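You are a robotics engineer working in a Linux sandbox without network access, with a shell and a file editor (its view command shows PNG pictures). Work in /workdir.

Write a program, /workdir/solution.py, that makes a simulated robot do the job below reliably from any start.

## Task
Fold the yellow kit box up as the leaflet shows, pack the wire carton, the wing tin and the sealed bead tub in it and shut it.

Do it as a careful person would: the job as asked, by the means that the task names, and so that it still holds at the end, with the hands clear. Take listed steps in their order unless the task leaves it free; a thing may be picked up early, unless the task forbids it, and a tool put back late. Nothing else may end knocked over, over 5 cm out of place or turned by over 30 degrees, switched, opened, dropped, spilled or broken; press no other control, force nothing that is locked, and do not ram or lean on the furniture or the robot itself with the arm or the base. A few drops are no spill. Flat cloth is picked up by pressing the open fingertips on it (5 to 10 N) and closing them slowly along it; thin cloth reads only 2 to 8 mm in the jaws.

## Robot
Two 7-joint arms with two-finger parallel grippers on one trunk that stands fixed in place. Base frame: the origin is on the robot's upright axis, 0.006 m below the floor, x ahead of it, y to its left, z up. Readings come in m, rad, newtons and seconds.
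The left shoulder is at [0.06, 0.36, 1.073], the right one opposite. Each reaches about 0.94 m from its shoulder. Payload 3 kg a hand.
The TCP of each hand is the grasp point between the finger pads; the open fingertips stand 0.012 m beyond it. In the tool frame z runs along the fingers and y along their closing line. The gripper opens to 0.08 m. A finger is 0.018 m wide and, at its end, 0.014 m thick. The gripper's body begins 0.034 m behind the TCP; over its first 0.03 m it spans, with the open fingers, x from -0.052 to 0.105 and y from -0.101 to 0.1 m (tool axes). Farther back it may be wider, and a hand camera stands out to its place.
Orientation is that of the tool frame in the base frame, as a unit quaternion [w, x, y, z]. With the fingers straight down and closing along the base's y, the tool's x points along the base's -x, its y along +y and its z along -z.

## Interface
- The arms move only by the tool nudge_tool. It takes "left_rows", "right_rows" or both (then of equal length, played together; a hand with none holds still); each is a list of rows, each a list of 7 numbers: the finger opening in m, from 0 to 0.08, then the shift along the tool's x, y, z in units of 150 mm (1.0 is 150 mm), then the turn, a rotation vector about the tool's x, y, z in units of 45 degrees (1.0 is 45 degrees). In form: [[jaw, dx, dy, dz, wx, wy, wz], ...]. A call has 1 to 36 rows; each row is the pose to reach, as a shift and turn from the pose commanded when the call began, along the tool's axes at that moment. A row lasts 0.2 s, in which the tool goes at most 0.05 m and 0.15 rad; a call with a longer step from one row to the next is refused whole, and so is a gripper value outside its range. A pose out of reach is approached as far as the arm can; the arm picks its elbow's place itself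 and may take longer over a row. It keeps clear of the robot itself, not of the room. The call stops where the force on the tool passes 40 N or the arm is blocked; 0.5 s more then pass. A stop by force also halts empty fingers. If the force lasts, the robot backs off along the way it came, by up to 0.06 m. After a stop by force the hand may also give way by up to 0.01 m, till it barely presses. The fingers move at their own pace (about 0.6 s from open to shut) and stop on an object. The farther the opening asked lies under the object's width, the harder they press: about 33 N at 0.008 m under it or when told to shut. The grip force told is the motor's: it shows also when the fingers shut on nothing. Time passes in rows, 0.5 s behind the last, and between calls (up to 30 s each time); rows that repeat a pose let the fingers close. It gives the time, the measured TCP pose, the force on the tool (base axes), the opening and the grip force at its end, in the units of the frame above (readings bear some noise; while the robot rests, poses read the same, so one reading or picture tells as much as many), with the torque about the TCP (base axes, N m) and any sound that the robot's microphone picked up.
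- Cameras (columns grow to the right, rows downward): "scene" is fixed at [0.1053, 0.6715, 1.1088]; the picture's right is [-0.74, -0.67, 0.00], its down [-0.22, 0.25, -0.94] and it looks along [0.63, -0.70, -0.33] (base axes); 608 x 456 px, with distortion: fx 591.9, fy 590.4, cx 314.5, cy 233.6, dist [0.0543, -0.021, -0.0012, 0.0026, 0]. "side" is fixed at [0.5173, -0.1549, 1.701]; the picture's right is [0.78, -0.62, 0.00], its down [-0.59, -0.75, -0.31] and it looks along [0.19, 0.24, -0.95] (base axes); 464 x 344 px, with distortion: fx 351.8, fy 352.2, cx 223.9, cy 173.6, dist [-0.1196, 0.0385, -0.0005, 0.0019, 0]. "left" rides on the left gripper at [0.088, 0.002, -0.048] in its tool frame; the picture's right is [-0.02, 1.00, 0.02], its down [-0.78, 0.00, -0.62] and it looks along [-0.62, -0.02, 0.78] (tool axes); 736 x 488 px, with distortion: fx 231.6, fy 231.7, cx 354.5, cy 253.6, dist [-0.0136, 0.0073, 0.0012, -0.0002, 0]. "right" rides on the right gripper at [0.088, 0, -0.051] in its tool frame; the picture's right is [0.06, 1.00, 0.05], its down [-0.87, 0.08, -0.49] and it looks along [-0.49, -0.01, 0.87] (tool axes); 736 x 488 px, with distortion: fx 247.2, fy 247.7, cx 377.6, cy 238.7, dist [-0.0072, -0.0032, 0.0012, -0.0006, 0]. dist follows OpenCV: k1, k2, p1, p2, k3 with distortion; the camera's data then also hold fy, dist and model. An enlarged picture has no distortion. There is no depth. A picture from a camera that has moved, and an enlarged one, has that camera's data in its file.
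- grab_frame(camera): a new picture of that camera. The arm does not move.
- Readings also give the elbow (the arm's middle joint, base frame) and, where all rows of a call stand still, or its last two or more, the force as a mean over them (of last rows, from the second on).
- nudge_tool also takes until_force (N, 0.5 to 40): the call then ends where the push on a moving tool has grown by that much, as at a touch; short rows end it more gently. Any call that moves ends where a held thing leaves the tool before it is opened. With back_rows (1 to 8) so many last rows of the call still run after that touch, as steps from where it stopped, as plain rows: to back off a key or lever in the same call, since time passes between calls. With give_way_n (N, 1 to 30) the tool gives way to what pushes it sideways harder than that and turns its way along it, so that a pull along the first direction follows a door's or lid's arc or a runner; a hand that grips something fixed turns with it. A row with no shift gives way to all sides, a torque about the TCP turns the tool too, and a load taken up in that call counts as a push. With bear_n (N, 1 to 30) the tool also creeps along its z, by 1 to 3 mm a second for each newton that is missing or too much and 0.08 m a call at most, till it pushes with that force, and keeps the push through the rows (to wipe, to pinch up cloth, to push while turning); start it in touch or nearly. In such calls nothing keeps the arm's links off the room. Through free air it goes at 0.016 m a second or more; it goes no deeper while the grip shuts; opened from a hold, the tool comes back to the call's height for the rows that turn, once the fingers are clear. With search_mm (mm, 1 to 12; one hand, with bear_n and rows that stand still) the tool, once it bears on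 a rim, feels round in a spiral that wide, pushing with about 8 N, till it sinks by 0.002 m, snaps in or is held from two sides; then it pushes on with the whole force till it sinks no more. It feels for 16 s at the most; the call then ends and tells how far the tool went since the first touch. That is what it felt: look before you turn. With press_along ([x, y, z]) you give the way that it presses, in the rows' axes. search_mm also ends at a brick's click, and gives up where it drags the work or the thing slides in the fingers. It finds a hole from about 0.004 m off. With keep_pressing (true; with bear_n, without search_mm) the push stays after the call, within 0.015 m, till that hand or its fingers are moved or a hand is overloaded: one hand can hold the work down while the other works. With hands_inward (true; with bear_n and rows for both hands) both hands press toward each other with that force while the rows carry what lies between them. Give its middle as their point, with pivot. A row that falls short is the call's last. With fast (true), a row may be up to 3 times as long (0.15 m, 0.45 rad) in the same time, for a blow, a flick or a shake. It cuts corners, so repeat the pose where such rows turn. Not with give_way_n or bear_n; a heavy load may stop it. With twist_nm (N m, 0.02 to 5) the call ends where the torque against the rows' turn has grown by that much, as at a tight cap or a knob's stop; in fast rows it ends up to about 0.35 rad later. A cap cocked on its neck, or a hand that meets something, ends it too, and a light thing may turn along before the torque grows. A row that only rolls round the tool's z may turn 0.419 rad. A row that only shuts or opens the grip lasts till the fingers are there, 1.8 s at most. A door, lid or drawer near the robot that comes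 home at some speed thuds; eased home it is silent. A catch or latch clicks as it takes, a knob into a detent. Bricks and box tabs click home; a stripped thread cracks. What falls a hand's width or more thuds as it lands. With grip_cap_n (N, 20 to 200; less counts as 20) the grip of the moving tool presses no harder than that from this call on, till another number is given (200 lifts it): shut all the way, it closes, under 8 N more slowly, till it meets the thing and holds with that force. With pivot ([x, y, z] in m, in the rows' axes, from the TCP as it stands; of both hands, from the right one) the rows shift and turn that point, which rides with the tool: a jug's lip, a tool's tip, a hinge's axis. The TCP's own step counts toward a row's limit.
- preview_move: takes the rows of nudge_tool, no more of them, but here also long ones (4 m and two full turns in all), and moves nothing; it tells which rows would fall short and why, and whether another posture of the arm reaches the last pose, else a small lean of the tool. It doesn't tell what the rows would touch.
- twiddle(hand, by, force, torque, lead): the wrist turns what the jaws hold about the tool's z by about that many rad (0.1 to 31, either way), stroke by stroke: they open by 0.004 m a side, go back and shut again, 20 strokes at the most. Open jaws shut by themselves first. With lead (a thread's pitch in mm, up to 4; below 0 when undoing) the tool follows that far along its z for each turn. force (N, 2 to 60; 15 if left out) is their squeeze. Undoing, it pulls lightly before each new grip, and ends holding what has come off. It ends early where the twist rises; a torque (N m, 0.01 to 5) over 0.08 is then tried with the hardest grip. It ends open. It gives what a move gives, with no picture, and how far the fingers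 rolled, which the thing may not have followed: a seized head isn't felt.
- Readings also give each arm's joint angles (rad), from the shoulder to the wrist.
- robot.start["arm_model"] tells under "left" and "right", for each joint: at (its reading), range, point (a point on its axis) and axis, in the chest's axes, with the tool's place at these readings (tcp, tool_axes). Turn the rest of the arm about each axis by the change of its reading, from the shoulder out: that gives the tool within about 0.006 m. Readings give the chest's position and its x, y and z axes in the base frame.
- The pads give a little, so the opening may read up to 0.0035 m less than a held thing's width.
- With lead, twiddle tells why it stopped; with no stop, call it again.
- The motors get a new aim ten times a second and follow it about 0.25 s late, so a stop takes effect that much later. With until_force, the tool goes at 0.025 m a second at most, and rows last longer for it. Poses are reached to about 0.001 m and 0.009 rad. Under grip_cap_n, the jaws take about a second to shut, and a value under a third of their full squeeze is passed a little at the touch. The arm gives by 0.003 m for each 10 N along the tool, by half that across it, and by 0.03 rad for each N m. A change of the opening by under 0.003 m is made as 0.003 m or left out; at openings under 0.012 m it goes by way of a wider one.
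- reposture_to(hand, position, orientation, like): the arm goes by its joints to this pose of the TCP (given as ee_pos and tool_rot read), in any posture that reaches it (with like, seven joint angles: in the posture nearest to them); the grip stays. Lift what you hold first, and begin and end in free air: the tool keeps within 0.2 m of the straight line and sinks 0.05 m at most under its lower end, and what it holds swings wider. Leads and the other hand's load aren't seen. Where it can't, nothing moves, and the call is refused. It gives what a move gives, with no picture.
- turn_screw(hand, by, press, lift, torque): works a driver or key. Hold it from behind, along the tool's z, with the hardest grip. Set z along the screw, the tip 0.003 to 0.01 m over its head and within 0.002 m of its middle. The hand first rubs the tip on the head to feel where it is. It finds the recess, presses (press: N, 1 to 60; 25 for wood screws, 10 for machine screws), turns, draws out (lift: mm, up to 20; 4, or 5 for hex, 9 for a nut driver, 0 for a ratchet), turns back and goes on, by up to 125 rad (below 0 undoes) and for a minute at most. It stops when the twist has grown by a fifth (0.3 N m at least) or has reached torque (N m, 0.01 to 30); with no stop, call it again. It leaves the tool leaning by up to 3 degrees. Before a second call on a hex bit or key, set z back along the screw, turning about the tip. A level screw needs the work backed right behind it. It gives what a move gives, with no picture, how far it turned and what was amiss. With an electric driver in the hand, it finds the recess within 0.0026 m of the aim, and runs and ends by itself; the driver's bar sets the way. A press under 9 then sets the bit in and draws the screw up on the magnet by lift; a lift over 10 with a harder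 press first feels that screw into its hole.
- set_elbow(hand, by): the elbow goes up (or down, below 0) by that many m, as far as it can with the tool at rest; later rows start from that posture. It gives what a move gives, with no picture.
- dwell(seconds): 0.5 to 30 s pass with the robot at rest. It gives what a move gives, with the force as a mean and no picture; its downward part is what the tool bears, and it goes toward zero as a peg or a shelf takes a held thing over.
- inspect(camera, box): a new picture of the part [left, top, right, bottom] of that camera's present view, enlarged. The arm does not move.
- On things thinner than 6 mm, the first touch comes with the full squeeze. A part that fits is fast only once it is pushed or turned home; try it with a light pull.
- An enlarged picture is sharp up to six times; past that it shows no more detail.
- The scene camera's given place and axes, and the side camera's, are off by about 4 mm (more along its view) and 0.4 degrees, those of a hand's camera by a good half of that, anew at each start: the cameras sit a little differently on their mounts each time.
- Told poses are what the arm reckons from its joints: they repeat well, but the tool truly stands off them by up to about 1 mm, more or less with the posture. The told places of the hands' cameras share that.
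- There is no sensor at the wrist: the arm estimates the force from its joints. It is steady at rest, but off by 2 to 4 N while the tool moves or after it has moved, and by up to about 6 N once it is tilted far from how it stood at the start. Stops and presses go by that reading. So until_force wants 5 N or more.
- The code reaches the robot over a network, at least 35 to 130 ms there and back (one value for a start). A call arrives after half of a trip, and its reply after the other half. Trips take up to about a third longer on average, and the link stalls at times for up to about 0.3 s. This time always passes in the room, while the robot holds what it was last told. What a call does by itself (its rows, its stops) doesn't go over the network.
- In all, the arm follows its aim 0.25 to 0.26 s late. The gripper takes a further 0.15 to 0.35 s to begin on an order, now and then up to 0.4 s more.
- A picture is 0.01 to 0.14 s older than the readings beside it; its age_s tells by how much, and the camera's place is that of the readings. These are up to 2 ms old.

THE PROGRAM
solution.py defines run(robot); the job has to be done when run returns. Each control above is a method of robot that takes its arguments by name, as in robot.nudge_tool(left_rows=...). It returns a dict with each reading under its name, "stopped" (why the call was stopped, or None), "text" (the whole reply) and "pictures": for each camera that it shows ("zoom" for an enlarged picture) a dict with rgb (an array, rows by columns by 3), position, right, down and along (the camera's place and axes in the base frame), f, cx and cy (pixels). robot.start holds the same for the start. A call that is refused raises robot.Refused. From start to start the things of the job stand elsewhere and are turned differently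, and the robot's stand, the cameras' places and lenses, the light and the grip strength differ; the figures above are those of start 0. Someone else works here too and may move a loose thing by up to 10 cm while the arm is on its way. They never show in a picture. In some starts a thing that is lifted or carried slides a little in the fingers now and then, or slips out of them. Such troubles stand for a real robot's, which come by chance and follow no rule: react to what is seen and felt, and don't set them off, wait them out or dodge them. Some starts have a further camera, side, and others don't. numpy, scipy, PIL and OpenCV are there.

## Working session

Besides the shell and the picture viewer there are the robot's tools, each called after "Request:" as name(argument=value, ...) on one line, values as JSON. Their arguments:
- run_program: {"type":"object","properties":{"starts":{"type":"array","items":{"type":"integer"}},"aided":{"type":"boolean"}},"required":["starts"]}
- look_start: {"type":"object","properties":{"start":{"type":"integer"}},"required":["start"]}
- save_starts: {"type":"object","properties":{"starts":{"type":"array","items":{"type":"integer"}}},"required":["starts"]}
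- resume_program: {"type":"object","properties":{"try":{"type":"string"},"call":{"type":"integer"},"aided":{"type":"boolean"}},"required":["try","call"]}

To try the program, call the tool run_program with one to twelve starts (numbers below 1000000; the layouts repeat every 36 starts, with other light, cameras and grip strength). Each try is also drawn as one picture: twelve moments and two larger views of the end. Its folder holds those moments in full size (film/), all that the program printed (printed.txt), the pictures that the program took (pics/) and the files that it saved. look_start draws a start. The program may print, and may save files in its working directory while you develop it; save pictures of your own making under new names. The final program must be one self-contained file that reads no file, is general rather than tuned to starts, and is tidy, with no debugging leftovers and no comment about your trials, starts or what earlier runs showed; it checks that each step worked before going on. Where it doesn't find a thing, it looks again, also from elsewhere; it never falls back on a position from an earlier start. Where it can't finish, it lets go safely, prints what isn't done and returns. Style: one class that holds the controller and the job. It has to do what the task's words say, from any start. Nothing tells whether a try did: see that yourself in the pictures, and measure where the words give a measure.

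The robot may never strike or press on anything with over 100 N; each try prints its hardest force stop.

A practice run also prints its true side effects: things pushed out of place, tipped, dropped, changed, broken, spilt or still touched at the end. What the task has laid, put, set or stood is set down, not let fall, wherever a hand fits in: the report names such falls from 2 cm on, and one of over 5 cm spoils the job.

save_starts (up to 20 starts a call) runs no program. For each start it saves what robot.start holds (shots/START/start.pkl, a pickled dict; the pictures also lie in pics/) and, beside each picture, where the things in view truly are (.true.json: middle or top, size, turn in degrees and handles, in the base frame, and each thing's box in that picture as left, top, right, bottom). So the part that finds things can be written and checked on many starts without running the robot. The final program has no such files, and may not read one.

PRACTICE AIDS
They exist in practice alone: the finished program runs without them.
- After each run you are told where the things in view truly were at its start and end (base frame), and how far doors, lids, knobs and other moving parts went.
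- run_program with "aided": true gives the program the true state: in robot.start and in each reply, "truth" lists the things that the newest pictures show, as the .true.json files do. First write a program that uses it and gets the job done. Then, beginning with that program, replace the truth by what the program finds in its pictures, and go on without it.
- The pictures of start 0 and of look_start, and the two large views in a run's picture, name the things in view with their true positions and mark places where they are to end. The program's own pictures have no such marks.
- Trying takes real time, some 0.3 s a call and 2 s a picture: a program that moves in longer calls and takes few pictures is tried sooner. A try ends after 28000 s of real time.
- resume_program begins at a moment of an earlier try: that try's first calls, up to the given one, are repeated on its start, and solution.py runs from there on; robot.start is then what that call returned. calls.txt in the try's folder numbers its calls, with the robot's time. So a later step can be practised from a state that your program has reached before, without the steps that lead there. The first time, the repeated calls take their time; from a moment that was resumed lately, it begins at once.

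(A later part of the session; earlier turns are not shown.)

Request:
run_program(starts=[29,56,57,60,62,65], aided=true)

```text
start 29: the program ran to its end; ended at 964 s after 500 calls; force stops 0; side effects: wire carton was let fall 4 cm into its place; picture: runs/093_start29/film.png
truly, at the start (base frame, m): yellow kit box middle [0.7, 0.217, 0.746], turned 25.0 degrees; wire carton middle [0.655, -0.063, 0.753], turned -158.0 degrees; yellow kit box inside top [0.699, 0.218, 0.747], turned 25.0 degrees; wing tin middle [0.864, 0.025, 0.753], turned -157.0 degrees; sealed bead tub middle [0.858, -0.059, 0.755], turned -18.0 degrees; round punch middle [0.65, -0.146, 0.774], turned -87.0 degrees; round punch middle [0.696, -0.144, 0.774], turned -87.0 degrees; round punch middle [0.743, -0.142, 0.774], turned -87.0 degrees; round punch middle [0.789, -0.139, 0.774], turned -87.0 degrees; punch stand middle [0.766, -0.141, 0.752], turned -87.0 degrees; round punch middle [0.836, -0.137, 0.774], turned -87.0 degrees; yellow kit box left back ear middle [0.57, 0.26, 0.746], turned to 0.0 degrees (shut 90.0, open 0.0); yellow kit box left lid wing middle [0.54, 0.348, 0.746], turned to 0.0 degrees (shut 90.0, open 0.0); guide plate middle [0.674, -0.335, 0.752], turned -93.0 degrees; yellow kit box back wall middle [0.66, 0.302, 0.746], turned to -0.0 degrees (shut 90.0, open 0.0); yellow kit box lid middle [0.622, 0.383, 0.746], turned to -0.0 degrees (shut 90.0, open 0.0)
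truly, at the end (base frame, m): yellow kit box middle [0.656, 0.181, 0.746], turned 67.0 degrees; wire carton middle [0.654, 0.071, 0.753], turned -113.0 degrees; yellow kit box inside top [0.654, 0.182, 0.747], turned 67.0 degrees; wing tin middle [0.864, 0.025, 0.753], turned -157.0 degrees; sealed bead tub middle [0.858, -0.059, 0.755], turned -18.0 degrees; yellow kit box lid flap middle [0.461, 0.264, 0.875], turned to 46.0 degrees (shut 90.0, open 0.0); yellow kit box right lid wing middle [0.543, 0.326, 0.817], turned to 0.1 degrees (shut 90.0, open 0.0); yellow kit box lid middle [0.51, 0.243, 0.816], turned to 0.1 degrees (shut 90.0, open 0.0); round punch middle [0.65, -0.146, 0.774], turned -87.0 degrees; yellow kit box right back ear middle [0.616, 0.254, 0.768], turned to 95.9 degrees (shut 90.0, open 0.0); round punch middle [0.696, -0.144, 0.774], turned -87.0 degrees; guide plate middle [0.674, -0.335, 0.752], turned -93.0 degrees; yellow kit box left lid wing middle [0.473, 0.162, 0.817], turned to 0.1 degrees (shut 90.0, open 0.0); yellow kit box back wall middle [0.574, 0.216, 0.76], turned to 38.8 degrees (shut 90.0, open 0.0); yellow kit box right side middle [0.686, 0.252, 0.768], turned to 89.1 degrees (shut 90.0, open 0.0); round punch middle [0.743, -0.142, 0.774], turned -87.0 degrees
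truly, parts that move: yellow kit box left back ear turns from 90 (shut) to 0 (open) degrees: 0 at the start, 0 to 158.2 on the way, 93.8 at the end; yellow kit box left lid wing turns from 90 (shut) to 0 (open) degrees: 0 at the start, 0 to 0.1 on the way, 0.1 at the end; yellow kit box back wall turns from 90 (shut) to 0 (open) degrees: -0 at the start, -1.5 to 39.8 on the way, 38.8 at the end; yellow kit box lid turns from 90 (shut) to 0 (open) degrees: -0 at the start, -2.5 to 11.9 on the way, 0.1 at the end; yellow kit box left side turns from 90 (shut) to 0 (open) degrees: 0 at the start, 0 to 121 on the way, 89.9 at the end; yellow kit box right side turns from 90 (shut) to 0 (open) degrees: -0 at the start, -0 to 135.1 on the way, 89.1 at the end; yellow kit box right back ear turns from 90 (shut) to 0 (open) degrees: 0 at the start, -0.9 to 161.9 on the way, 95.9 at the end; yellow kit box front wall turns from 90 (shut) to 0 (open) degrees: -0 at the start, -0.5 to 91.1 on the way, 89.4 at the end
Not done: pack the wire carton, and all after it (the box has been moved).

start 56: the program ran to its end; ended at 1082 s after 549 calls; force stops 0; side effects: none; picture: runs/093_start56/film.png
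truly, at the start (base frame, m): yellow kit box middle [0.647, 0.256, 0.74], turned 35.0 degrees; wire carton middle [0.694, 0.042, 0.747], turned 101.0 degrees; yellow kit box inside top [0.646, 0.258, 0.742], turned 35.0 degrees; wing tin middle [0.818, 0.086, 0.747], turned -169.0 degrees; sealed bead tub middle [0.564, 0.011, 0.748], turned 125.0 degrees; yellow kit box left back ear middle [0.512, 0.277, 0.74], turned to 0.0 degrees (shut 90.0, open 0.0); yellow kit box left lid wing middle [0.468, 0.359, 0.74], turned to 0.0 degrees (shut 90.0, open 0.0); yellow kit box back wall middle [0.593, 0.334, 0.74], turned to -0.0 degrees (shut 90.0, open 0.0); yellow kit box lid middle [0.542, 0.407, 0.74], turned to -0.0 degrees (shut 90.0, open 0.0); round punch middle [0.593, -0.058, 0.767], turned -88.0 degrees; yellow kit box left side middle [0.565, 0.2, 0.74], turned to 0.0 degrees (shut 90.0, open 0.0); yellow kit box lid flap middle [0.494, 0.476, 0.74], turned to 0.0 degrees (shut 90.0, open 0.0); round punch middle [0.636, -0.057, 0.767], turned -88.0 degrees; yellow kit box right lid wing middle [0.614, 0.46, 0.74], turned to 0.0 degrees (shut 90.0, open 0.0); yellow kit box right back ear middle [0.675, 0.39, 0.74], turned to 0.0 degrees (shut 90.0, open 0.0); round punch middle [0.68, -0.056, 0.767], turned -88.0 degrees
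truly, at the end (base frame, m): yellow kit box middle [0.616, 0.29, 0.74], turned 66.0 degrees; wire carton middle [0.703, 0.137, 0.747], turned 101.0 degrees; yellow kit box inside top [0.615, 0.29, 0.742], turned 66.0 degrees; wing tin middle [0.818, 0.086, 0.747], turned -169.0 degrees; sealed bead tub middle [0.564, 0.011, 0.748], turned 125.0 degrees; yellow kit box lid flap middle [0.421, 0.377, 0.868], turned to 45.8 degrees (shut 90.0, open 0.0); yellow kit box right lid wing middle [0.505, 0.437, 0.811], turned to 0.2 degrees (shut 90.0, open 0.0); yellow kit box lid middle [0.471, 0.355, 0.809], turned to -0.2 degrees (shut 90.0, open 0.0); yellow kit box right back ear middle [0.577, 0.364, 0.763], turned to 94.9 degrees (shut 90.0, open 0.0); round punch middle [0.593, -0.058, 0.767], turned -88.0 degrees; guide plate middle [0.601, -0.263, 0.745], turned -80.0 degrees; yellow kit box left lid wing middle [0.432, 0.274, 0.811], turned to 0.1 degrees (shut 90.0, open 0.0); yellow kit box back wall middle [0.535, 0.326, 0.754], turned to 38.3 degrees (shut 90.0, open 0.0); round punch middle [0.636, -0.057, 0.767], turned -88.0 degrees; yellow kit box right side middle [0.647, 0.36, 0.763], turned to 88.9 degrees (shut 90.0, open 0.0); yellow kit box left back ear middle [0.534, 0.27, 0.763], turned to 93.1 degrees (shut 90.0, open 0.0)
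truly, parts that move: yellow kit box left back ear turns from 90 (shut) to 0 (open) degrees: 0 at the start, 0 to 156.8 on the way, 93.1 at the end; yellow kit box left lid wing turns from 90 (shut) to 0 (open) degrees: 0 at the start, 0 to 0.1 on the way, 0.1 at the end; yellow kit box back wall turns from 90 (shut) to 0 (open) degrees: -0 at the start, -0.9 to 40.6 on the way, 38.3 at the end; yellow kit box lid turns from 90 (shut) to 0 (open) degrees: -0 at the start, -2.5 to 10.5 on the way, -0.2 at the end; yellow kit box left side turns from 90 (shut) to 0 (open) degrees: 0 at the start, 0 to 119.7 on the way, 89.7 at the end; yellow kit box lid flap turns from 90 (shut) to 0 (open) degrees: 0 at the start, -2.5 to 49.9 on the way, 45.8 at the end; yellow kit box right lid wing turns from 90 (shut) to 0 (open) degrees: 0 at the start, 0 to 0.2 on the way, 0.2 at the end; yellow kit box right back ear turns from 90 (shut) to 0 (open) degrees: 0 at the start, 0 to 159.9 on the way, 94.9 at the end
Not done: pack the wire carton, and all after it (the box has been moved).

start 57: the program ran to its end; ended at 1054 s after 528 calls; force stops 0; side effects: none; picture: runs/093_start57/film.png
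truly, at the start (base frame, m): yellow kit box middle [0.747, 0.197, 0.734], turned 0.0 degrees; wire carton middle [0.874, -0.13, 0.743], turned 180.0 degrees; yellow kit box inside top [0.747, 0.198, 0.736], turned 0.0 degrees; wing tin middle [0.633, -0.093, 0.741], turned 79.0 degrees; sealed bead tub middle [0.729, -0.125, 0.743], turned 32.0 degrees; round punch middle [0.656, -0.229, 0.761], turned -89.0 degrees; yellow kit box left back ear middle [0.648, 0.291, 0.734], turned to 0.0 degrees (shut 90.0, open 0.0); yellow kit box left side middle [0.647, 0.198, 0.734], turned to -0.0 degrees (shut 90.0, open 0.0); round punch middle [0.699, -0.229, 0.761], turned -89.0 degrees; yellow kit box left lid wing middle [0.659, 0.384, 0.734], turned to 0.0 degrees (shut 90.0, open 0.0); yellow kit box back wall middle [0.747, 0.291, 0.734], turned to -0.0 degrees (shut 90.0, open 0.0); round punch middle [0.741, -0.228, 0.761], turned -89.0 degrees; guide plate middle [0.65, -0.387, 0.74], turned -84.0 degrees; yellow kit box left front ear middle [0.647, 0.101, 0.734], turned to -0.0 degrees (shut 90.0, open 0.0); yellow kit box lid middle [0.748, 0.38, 0.734], turned to 0.0 degrees (shut 90.0, open 0.0); round punch middle [0.784, -0.227, 0.761], turned -89.0 degrees
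truly, at the end (base frame, m): yellow kit box middle [0.656, 0.095, 0.735], turned 66.0 degrees; wire carton middle [0.804, -0.064, 0.743], turned 179.0 degrees; yellow kit box inside top [0.655, 0.096, 0.736], turned 66.0 degrees; wing tin middle [0.633, -0.093, 0.741], turned 79.0 degrees; sealed bead tub middle [0.729, -0.125, 0.743], turned 32.0 degrees; yellow kit box right lid wing middle [0.546, 0.242, 0.807], turned to 0.5 degrees (shut 90.0, open 0.0); yellow kit box lid flap middle [0.463, 0.181, 0.865], turned to 45.7 degrees (shut 90.0, open 0.0); yellow kit box lid middle [0.512, 0.159, 0.805], turned to -0.0 degrees (shut 90.0, open 0.0); round punch middle [0.656, -0.229, 0.761], turned -89.0 degrees; yellow kit box right back ear middle [0.617, 0.169, 0.757], turned to 95.0 degrees (shut 90.0, open 0.0); round punch middle [0.699, -0.229, 0.761], turned -89.0 degrees; yellow kit box left lid wing middle [0.473, 0.079, 0.807], turned to 0.2 degrees (shut 90.0, open 0.0); yellow kit box back wall middle [0.575, 0.131, 0.749], turned to 39.0 degrees (shut 90.0, open 0.0); guide plate middle [0.65, -0.387, 0.74], turned -84.0 degrees; yellow kit box right side middle [0.687, 0.165, 0.757], turned to 89.1 degrees (shut 90.0, open 0.0); round punch middle [0.741, -0.228, 0.761], turned -89.0 degrees
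truly, parts that move: yellow kit box left back ear turns from 90 (shut) to 0 (open) degrees: 0 at the start, 0 to 155.3 on the way, 92.2 at the end; yellow kit box left side turns from 90 (shut) to 0 (open) degrees: -0 at the start, -0 to 119.9 on the way, 90 at the end; yellow kit box left lid wing turns from 90 (shut) to 0 (open) degrees: 0 at the start, 0 to 0.3 on the way, 0.2 at the end; yellow kit box back wall turns from 90 (shut) to 0 (open) degrees: -0 at the start, -1.3 to 40.4 on the way, 39 at the end; yellow kit box left front ear turns from 90 (shut) to 0 (open) degrees: -0 at the start, -0 to 146.9 on the way, 89.6 at the end; yellow kit box lid turns from 90 (shut) to 0 (open) degrees: 0 at the start, -2.4 to 11 on the way, -0 at the end; yellow kit box right side turns from 90 (shut) to 0 (open) degrees: -0 at the start, -0 to 133.9 on the way, 89.1 at the end; yellow kit box right back ear turns from 90 (shut) to 0 (open) degrees: 0 at the start, 0 to 160.2 on the way, 95 at the end
Not done: pack the wire carton, and all after it (the box has been moved).

start 60: the program ran to its end; ended at 995 s after 505 calls; force stops 0; side effects: none; picture: runs/093_start60/film.png
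truly, at the start (base frame, m): yellow kit box middle [0.668, 0.161, 0.749], turned -18.0 degrees; wire carton middle [0.803, -0.106, 0.756], turned 175.0 degrees; yellow kit box inside top [0.669, 0.163, 0.75], turned -18.0 degrees; wing tin middle [0.723, -0.058, 0.756], turned 152.0 degrees; sealed bead tub middle [0.641, -0.052, 0.757], turned 1.0 degrees; round punch middle [0.616, -0.227, 0.78], turned -84.0 degrees; round punch middle [0.666, -0.222, 0.78], turned -84.0 degrees; round punch middle [0.567, -0.232, 0.78], turned -84.0 degrees; round punch middle [0.715, -0.216, 0.78], turned -84.0 degrees; punch stand middle [0.69, -0.219, 0.756], turned -84.0 degrees; round punch middle [0.764, -0.211, 0.78], turned -84.0 degrees; yellow kit box left back ear middle [0.603, 0.281, 0.749], turned to 0.0 degrees (shut 90.0, open 0.0); yellow kit box left side middle [0.574, 0.192, 0.749], turned to -0.0 degrees (shut 90.0, open 0.0); round punch middle [0.814, -0.206, 0.78], turned -84.0 degrees; yellow kit box left lid wing middle [0.642, 0.366, 0.749], turned to 0.0 degrees (shut 90.0, open 0.0); cutter die middle [0.714, -0.382, 0.771], turned -101.0 degrees
truly, at the end (base frame, m): yellow kit box middle [0.616, 0.108, 0.749], turned 66.0 degrees; wire carton middle [0.834, -0.035, 0.756], turned 173.0 degrees; yellow kit box inside top [0.615, 0.109, 0.75], turned 66.0 degrees; wing tin middle [0.723, -0.058, 0.756], turned 152.0 degrees; sealed bead tub middle [0.641, -0.052, 0.757], turned 1.0 degrees; yellow kit box right lid wing middle [0.506, 0.254, 0.821], turned to 0.2 degrees (shut 90.0, open 0.0); yellow kit box lid flap middle [0.423, 0.194, 0.879], turned to 45.8 degrees (shut 90.0, open 0.0); yellow kit box lid middle [0.471, 0.172, 0.819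], turned to 0.1 degrees (shut 90.0, open 0.0); round punch middle [0.567, -0.232, 0.78], turned -84.0 degrees; round punch middle [0.616, -0.227, 0.78], turned -84.0 degrees; yellow kit box right back ear middle [0.577, 0.182, 0.772], turned to 96.2 degrees (shut 90.0, open 0.0); round punch middle [0.666, -0.222, 0.78], turned -84.0 degrees; guide plate middle [0.568, -0.397, 0.755], turned -103.0 degrees; yellow kit box back wall middle [0.535, 0.144, 0.763], turned to 38.9 degrees (shut 90.0, open 0.0); yellow kit box right side middle [0.648, 0.178, 0.772], turned to 89.1 degrees (shut 90.0, open 0.0); yellow kit box left lid wing middle [0.433, 0.092, 0.821], turned to 0.2 degrees (shut 90.0, open 0.0)
truly, parts that move: yellow kit box left back ear turns from 90 (shut) to 0 (open) degrees: 0 at the start, 0 to 158.3 on the way, 93.7 at the end; yellow kit box left side turns from 90 (shut) to 0 (open) degrees: -0 at the start, -0 to 119.8 on the way, 89.9 at the end; yellow kit box left lid wing turns from 90 (shut) to 0 (open) degrees: 0 at the start, 0 to 0.2 on the way, 0.2 at the end; yellow kit box back wall turns from 90 (shut) to 0 (open) degrees: -0 at the start, -1.6 to 40 on the way, 38.9 at the end; yellow kit box right side turns from 90 (shut) to 0 (open) degrees: -0 at the start, -0 to 135.2 on the way, 89.1 at the end; yellow kit box right back ear turns from 90 (shut) to 0 (open) degrees: 0 at the start, -1 to 161.9 on the way, 96.2 at the end; yellow kit box front wall turns from 90 (shut) to 0 (open) degrees: -0 at the start, -0.1 to 90.9 on the way, 89.4 at the end; yellow kit box lid turns from 90 (shut) to 0 (open) degrees: 0 at the start, -2.2 to 10.9 on the way, 0.1 at the end
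Not done: pack the wire carton, and all after it (the box has been moved).

start 62: the program ran to its end; ended at 963 s after 499 calls; force stops 0; side effects: kit wire was dropped, not set down; wire carton was let fall 6 cm into its place; picture: runs/093_start62/film.png
truly, at the start (base frame, m): yellow kit box middle [0.731, 0.209, 0.748], turned 3.0 degrees; wire carton middle [0.688, -0.078, 0.755], turned 152.0 degrees; yellow kit box inside top [0.731, 0.211, 0.749], turned 3.0 degrees; wing tin middle [0.587, -0.03, 0.755], turned 94.0 degrees; sealed bead tub middle [0.844, -0.078, 0.755], turned -48.0 degrees; round punch middle [0.654, -0.151, 0.775], turned -93.0 degrees; round punch middle [0.61, -0.149, 0.775], turned -93.0 degrees; round punch middle [0.698, -0.154, 0.775], turned -93.0 degrees; round punch middle [0.743, -0.156, 0.775], turned -93.0 degrees; punch stand middle [0.72, -0.155, 0.754], turned -93.0 degrees; round punch middle [0.787, -0.158, 0.775], turned -93.0 degrees; guide plate middle [0.647, -0.336, 0.753], turned -91.0 degrees; cutter die middle [0.736, -0.324, 0.772], turned -92.0 degrees; round punch middle [0.831, -0.16, 0.775], turned -93.0 degrees; yellow kit box left back ear middle [0.627, 0.298, 0.748], turned to 0.0 degrees (shut 90.0, open 0.0); yellow kit box left lid wing middle [0.633, 0.39, 0.748], turned to 0.0 degrees (shut 90.0, open 0.0)
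truly, at the end (base frame, m): yellow kit box middle [0.624, 0.124, 0.748], turned 66.0 degrees; wire carton middle [0.643, -0.035, 0.755], turned -93.0 degrees; yellow kit box inside top [0.622, 0.125, 0.749], turned 66.0 degrees; wing tin middle [0.587, -0.03, 0.755], turned 94.0 degrees; sealed bead tub middle [0.844, -0.078, 0.755], turned -48.0 degrees; yellow kit box right lid wing middle [0.514, 0.271, 0.82], turned to 0.2 degrees (shut 90.0, open 0.0); yellow kit box lid flap middle [0.432, 0.211, 0.879], turned to 45.6 degrees (shut 90.0, open 0.0); yellow kit box lid middle [0.48, 0.189, 0.819], turned to 0.1 degrees (shut 90.0, open 0.0); yellow kit box right back ear middle [0.584, 0.198, 0.77], turned to 94.3 degrees (shut 90.0, open 0.0); round punch middle [0.61, -0.149, 0.775], turned -93.0 degrees; yellow kit box back wall middle [0.542, 0.161, 0.762], turned to 39.4 degrees (shut 90.0, open 0.0); round punch middle [0.654, -0.151, 0.775], turned -93.0 degrees; yellow kit box right side middle [0.655, 0.194, 0.77], turned to 89.0 degrees (shut 90.0, open 0.0); yellow kit box left lid wing middle [0.441, 0.109, 0.82], turned to 0.2 degrees (shut 90.0, open 0.0); guide plate middle [0.647, -0.336, 0.753], turned -91.0 degrees; round punch middle [0.698, -0.154, 0.775], turned -93.0 degrees
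truly, parts that move: yellow kit box left back ear turns from 90 (shut) to 0 (open) degrees: 0 at the start, 0 to 157 on the way, 92.4 at the end; yellow kit box left lid wing turns from 90 (shut) to 0 (open) degrees: 0 at the start, 0 to 0.2 on the way, 0.2 at the end; yellow kit box left side turns from 90 (shut) to 0 (open) degrees: -0 at the start, -0 to 119.6 on the way, 89.8 at the end; yellow kit box back wall turns from 90 (shut) to 0 (open) degrees: -0 at the start, -1.4 to 40.4 on the way, 39.4 at the end; yellow kit box lid turns from 90 (shut) to 0 (open) degrees: 0 at the start, -2.4 to 10.4 on the way, 0.1 at the end; yellow kit box right side turns from 90 (shut) to 0 (open) degrees: -0 at the start, -0 to 133.9 on the way, 89 at the end; yellow kit box right back ear turns from 90 (shut) to 0 (open) degrees: 0 at the start, 0 to 159.3 on the way, 94.3 at the end; yellow kit box front wall turns from 90 (shut) to 0 (open) degrees: -0 at the start, -0.1 to 91.4 on the way, 89.4 at the end
Not done: pack the wire carton, and all after it (out of reach).

start 65: the program ran to its end; ended at 949 s after 491 calls; force stops 0; side effects: wire carton was let fall 3 cm into its place; picture: runs/093_start65/film.png
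truly, at the start (base frame, m): yellow kit box middle [0.7, 0.217, 0.746], turned 25.0 degrees; wire carton middle [0.655, -0.062, 0.753], turned -157.0 degrees; yellow kit box inside top [0.699, 0.218, 0.747], turned 25.0 degrees; wing tin middle [0.864, 0.025, 0.753], turned -157.0 degrees; sealed bead tub middle [0.858, -0.059, 0.755], turned -18.0 degrees; yellow kit box left lid wing middle [0.54, 0.348, 0.746], turned to 0.0 degrees (shut 90.0, open 0.0); yellow kit box left back ear middle [0.57, 0.26, 0.746], turned to 0.0 degrees (shut 90.0, open 0.0); yellow kit box lid middle [0.622, 0.383, 0.746], turned to -0.0 degrees (shut 90.0, open 0.0); yellow kit box back wall middle [0.66, 0.302, 0.746], turned to -0.0 degrees (shut 90.0, open 0.0); yellow kit box lid flap middle [0.586, 0.459, 0.746], turned to 0.0 degrees (shut 90.0, open 0.0); round punch middle [0.65, -0.146, 0.774], turned -87.0 degrees; round punch middle [0.696, -0.144, 0.774], turned -87.0 degrees; yellow kit box left side middle [0.61, 0.175, 0.746], turned to 0.0 degrees (shut 90.0, open 0.0); yellow kit box right lid wing middle [0.702, 0.423, 0.746], turned to 0.0 degrees (shut 90.0, open 0.0); guide plate middle [0.674, -0.335, 0.752], turned -93.0 degrees; round punch middle [0.743, -0.141, 0.774], turned -87.0 degrees
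truly, at the end (base frame, m): yellow kit box middle [0.657, 0.179, 0.746], turned 66.0 degrees; wire carton middle [0.652, 0.061, 0.768], turned 79.0 degrees; yellow kit box inside top [0.655, 0.18, 0.747], turned 66.0 degrees; wing tin middle [0.864, 0.025, 0.753], turned -157.0 degrees; sealed bead tub middle [0.858, -0.059, 0.755], turned -18.0 degrees; yellow kit box lid flap middle [0.463, 0.265, 0.876], turned to 45.9 degrees (shut 90.0, open 0.0); yellow kit box right lid wing middle [0.546, 0.326, 0.818], turned to 0.2 degrees (shut 90.0, open 0.0); yellow kit box lid middle [0.512, 0.243, 0.816], turned to 0.0 degrees (shut 90.0, open 0.0); round punch middle [0.65, -0.146, 0.774], turned -87.0 degrees; yellow kit box right back ear middle [0.617, 0.253, 0.768], turned to 94.7 degrees (shut 90.0, open 0.0); round punch middle [0.696, -0.144, 0.774], turned -87.0 degrees; guide plate middle [0.674, -0.335, 0.752], turned -93.0 degrees; yellow kit box left lid wing middle [0.474, 0.163, 0.818], turned to 0.1 degrees (shut 90.0, open 0.0); yellow kit box back wall middle [0.575, 0.215, 0.76], turned to 39.0 degrees (shut 90.0, open 0.0); yellow kit box right side middle [0.688, 0.25, 0.768], turned to 88.9 degrees (shut 90.0, open 0.0); round punch middle [0.743, -0.141, 0.774], turned -87.0 degrees
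truly, parts that move: yellow kit box left lid wing turns from 90 (shut) to 0 (open) degrees: 0 at the start, 0 to 0.1 on the way, 0.1 at the end; yellow kit box left back ear turns from 90 (shut) to 0 (open) degrees: 0 at the start, 0 to 157.4 on the way, 93.2 at the end; yellow kit box lid turns from 90 (shut) to 0 (open) degrees: -0 at the start, -2.4 to 10.5 on the way, 0 at the end; yellow kit box back wall turns from 90 (shut) to 0 (open) degrees: -0 at the start, -1.5 to 40 on the way, 39 at the end; yellow kit box lid flap turns from 90 (shut) to 0 (open) degrees: 0 at the start, -2.5 to 50.4 on the way, 45.9 at the end; yellow kit box left side turns from 90 (shut) to 0 (open) degrees: 0 at the start, 0 to 119.9 on the way, 89.8 at the end; yellow kit box right lid wing turns from 90 (shut) to 0 (open) degrees: 0 at the start, 0 to 0.2 on the way, 0.2 at the end; yellow kit box right back ear turns from 90 (shut) to 0 (open) degrees: 0 at the start, 0 to 160.8 on the way, 94.7 at the end
Not done: pack the wire carton, and all after it (out of reach).
```

```bash
cd /workdir && for d in runs/093_*; do echo "# $d"; grep -E "near|SETBACK|lw=.*/.*rw=|END|limit" $d/log.txt | sed 's/look.*err//; s/stopped in//' | cut -c1-120; done
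```

```text
# runs/093_start29
 345 near -280.0 216.0 -4.0
 SETBACK 348 ['pack:967', 'check_box:1169'] the box has been moved
 383 near -280.0 216.0 -26.4
 SETBACK 386 ['pack:967', 'check_box:1169'] the box has been moved
 424 near -327.5 114.0 -86.4
 SETBACK 426 ['pack:974', 'carry:946'] out of reach
 477 near 202.0 -133.5 -28.4
 SETBACK 480 ['pack:967', 'check_box:1169'] the box has been moved
END 498 t=963
# runs/093_start56
 377 near -457.0 36.0 -78.4
 SETBACK 380 ['pack:967', 'check_box:1169'] the box has been moved
 417 near 210.0 -119.0 -24.0
 SETBACK 420 ['pack:967', 'check_box:1169'] the box has been moved
 470 near -474.0 44.0 -78.0
 SETBACK 473 ['pack:967', 'check_box:1169'] the box has been moved
 526 near -474.0 40.0 -78.4
 SETBACK 529 ['pack:967', 'check_box:1169'] the box has been moved
END 547 t=1082
# runs/093_start57
 379 near 211.5 -136.5 0.2
 SETBACK 382 ['pack:974', 'carry:949'] the right hand has no proper grip: its jaws are 0.0 mm apart
 415 near 213.5 -174.0 -13.4
 SETBACK 418 ['pack:967', 'check_box:1169'] the box has been moved
 469 near 213.5 -149.0 -38.8
 SETBACK 472 ['pack:967', 'check_box:1169'] the box has been moved
 506 near 216.5 -144.0 -32.2
 SETBACK 509 ['pack:967', 'check_box:1169'] the box has been moved
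END 526 t=1053
# runs/093_start60
 386 near -472.5 32.0 -76.4
 SETBACK 389 ['pack:967', 'check_box:1169'] the box has been moved
 422 near 195.0 -149.0 -2.8
 SETBACK 425 ['pack:967', 'check_box:1169'] the box has been moved
 SETBACK 450 ['pack:956'] the fingers met something at the wire carton
 483 near 215.0 -114.5 -22.4
 SETBACK 486 ['pack:967', 'check_box:1169'] the box has been moved
END 503 t=994
# runs/093_start62
 364 near 188.5 -148.0 -16.8
 SETBACK 367 ['pack:967', 'check_box:1169'] the box has been moved
 403 near -480.5 12.0 -74.8
 SETBACK 406 ['pack:967', 'check_box:1169'] the box has been moved
 439 near 181.0 -156.0 -17.6
 SETBACK 442 ['pack:967', 'check_box:1169'] the box has been moved
 478 near 183.5 -151.5 -17.6
 SETBACK 480 ['pack:974', 'carry:946'] out of reach
END 497 t=963
# runs/093_start65
 349 near -411.0 24.0 -83.6
 SETBACK 352 ['pack:967', 'check_box:1169'] the box has been moved
 387 near -416.0 28.0 -84.0
 SETBACK 390 ['pack:967', 'check_box:1169'] the box has been moved
 428 near -448.5 44.5 -83.6
 SETBACK 430 ['pack:974', 'carry:946'] out of reach
 469 near -409.5 34.5 -85.4
 SETBACK 471 ['pack:974', 'carry:946'] out of reach
END 489 t=949
```

```bash
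cd /workdir && wc -l dev/sol.py
```

```text
1103 dev/sol.py
```

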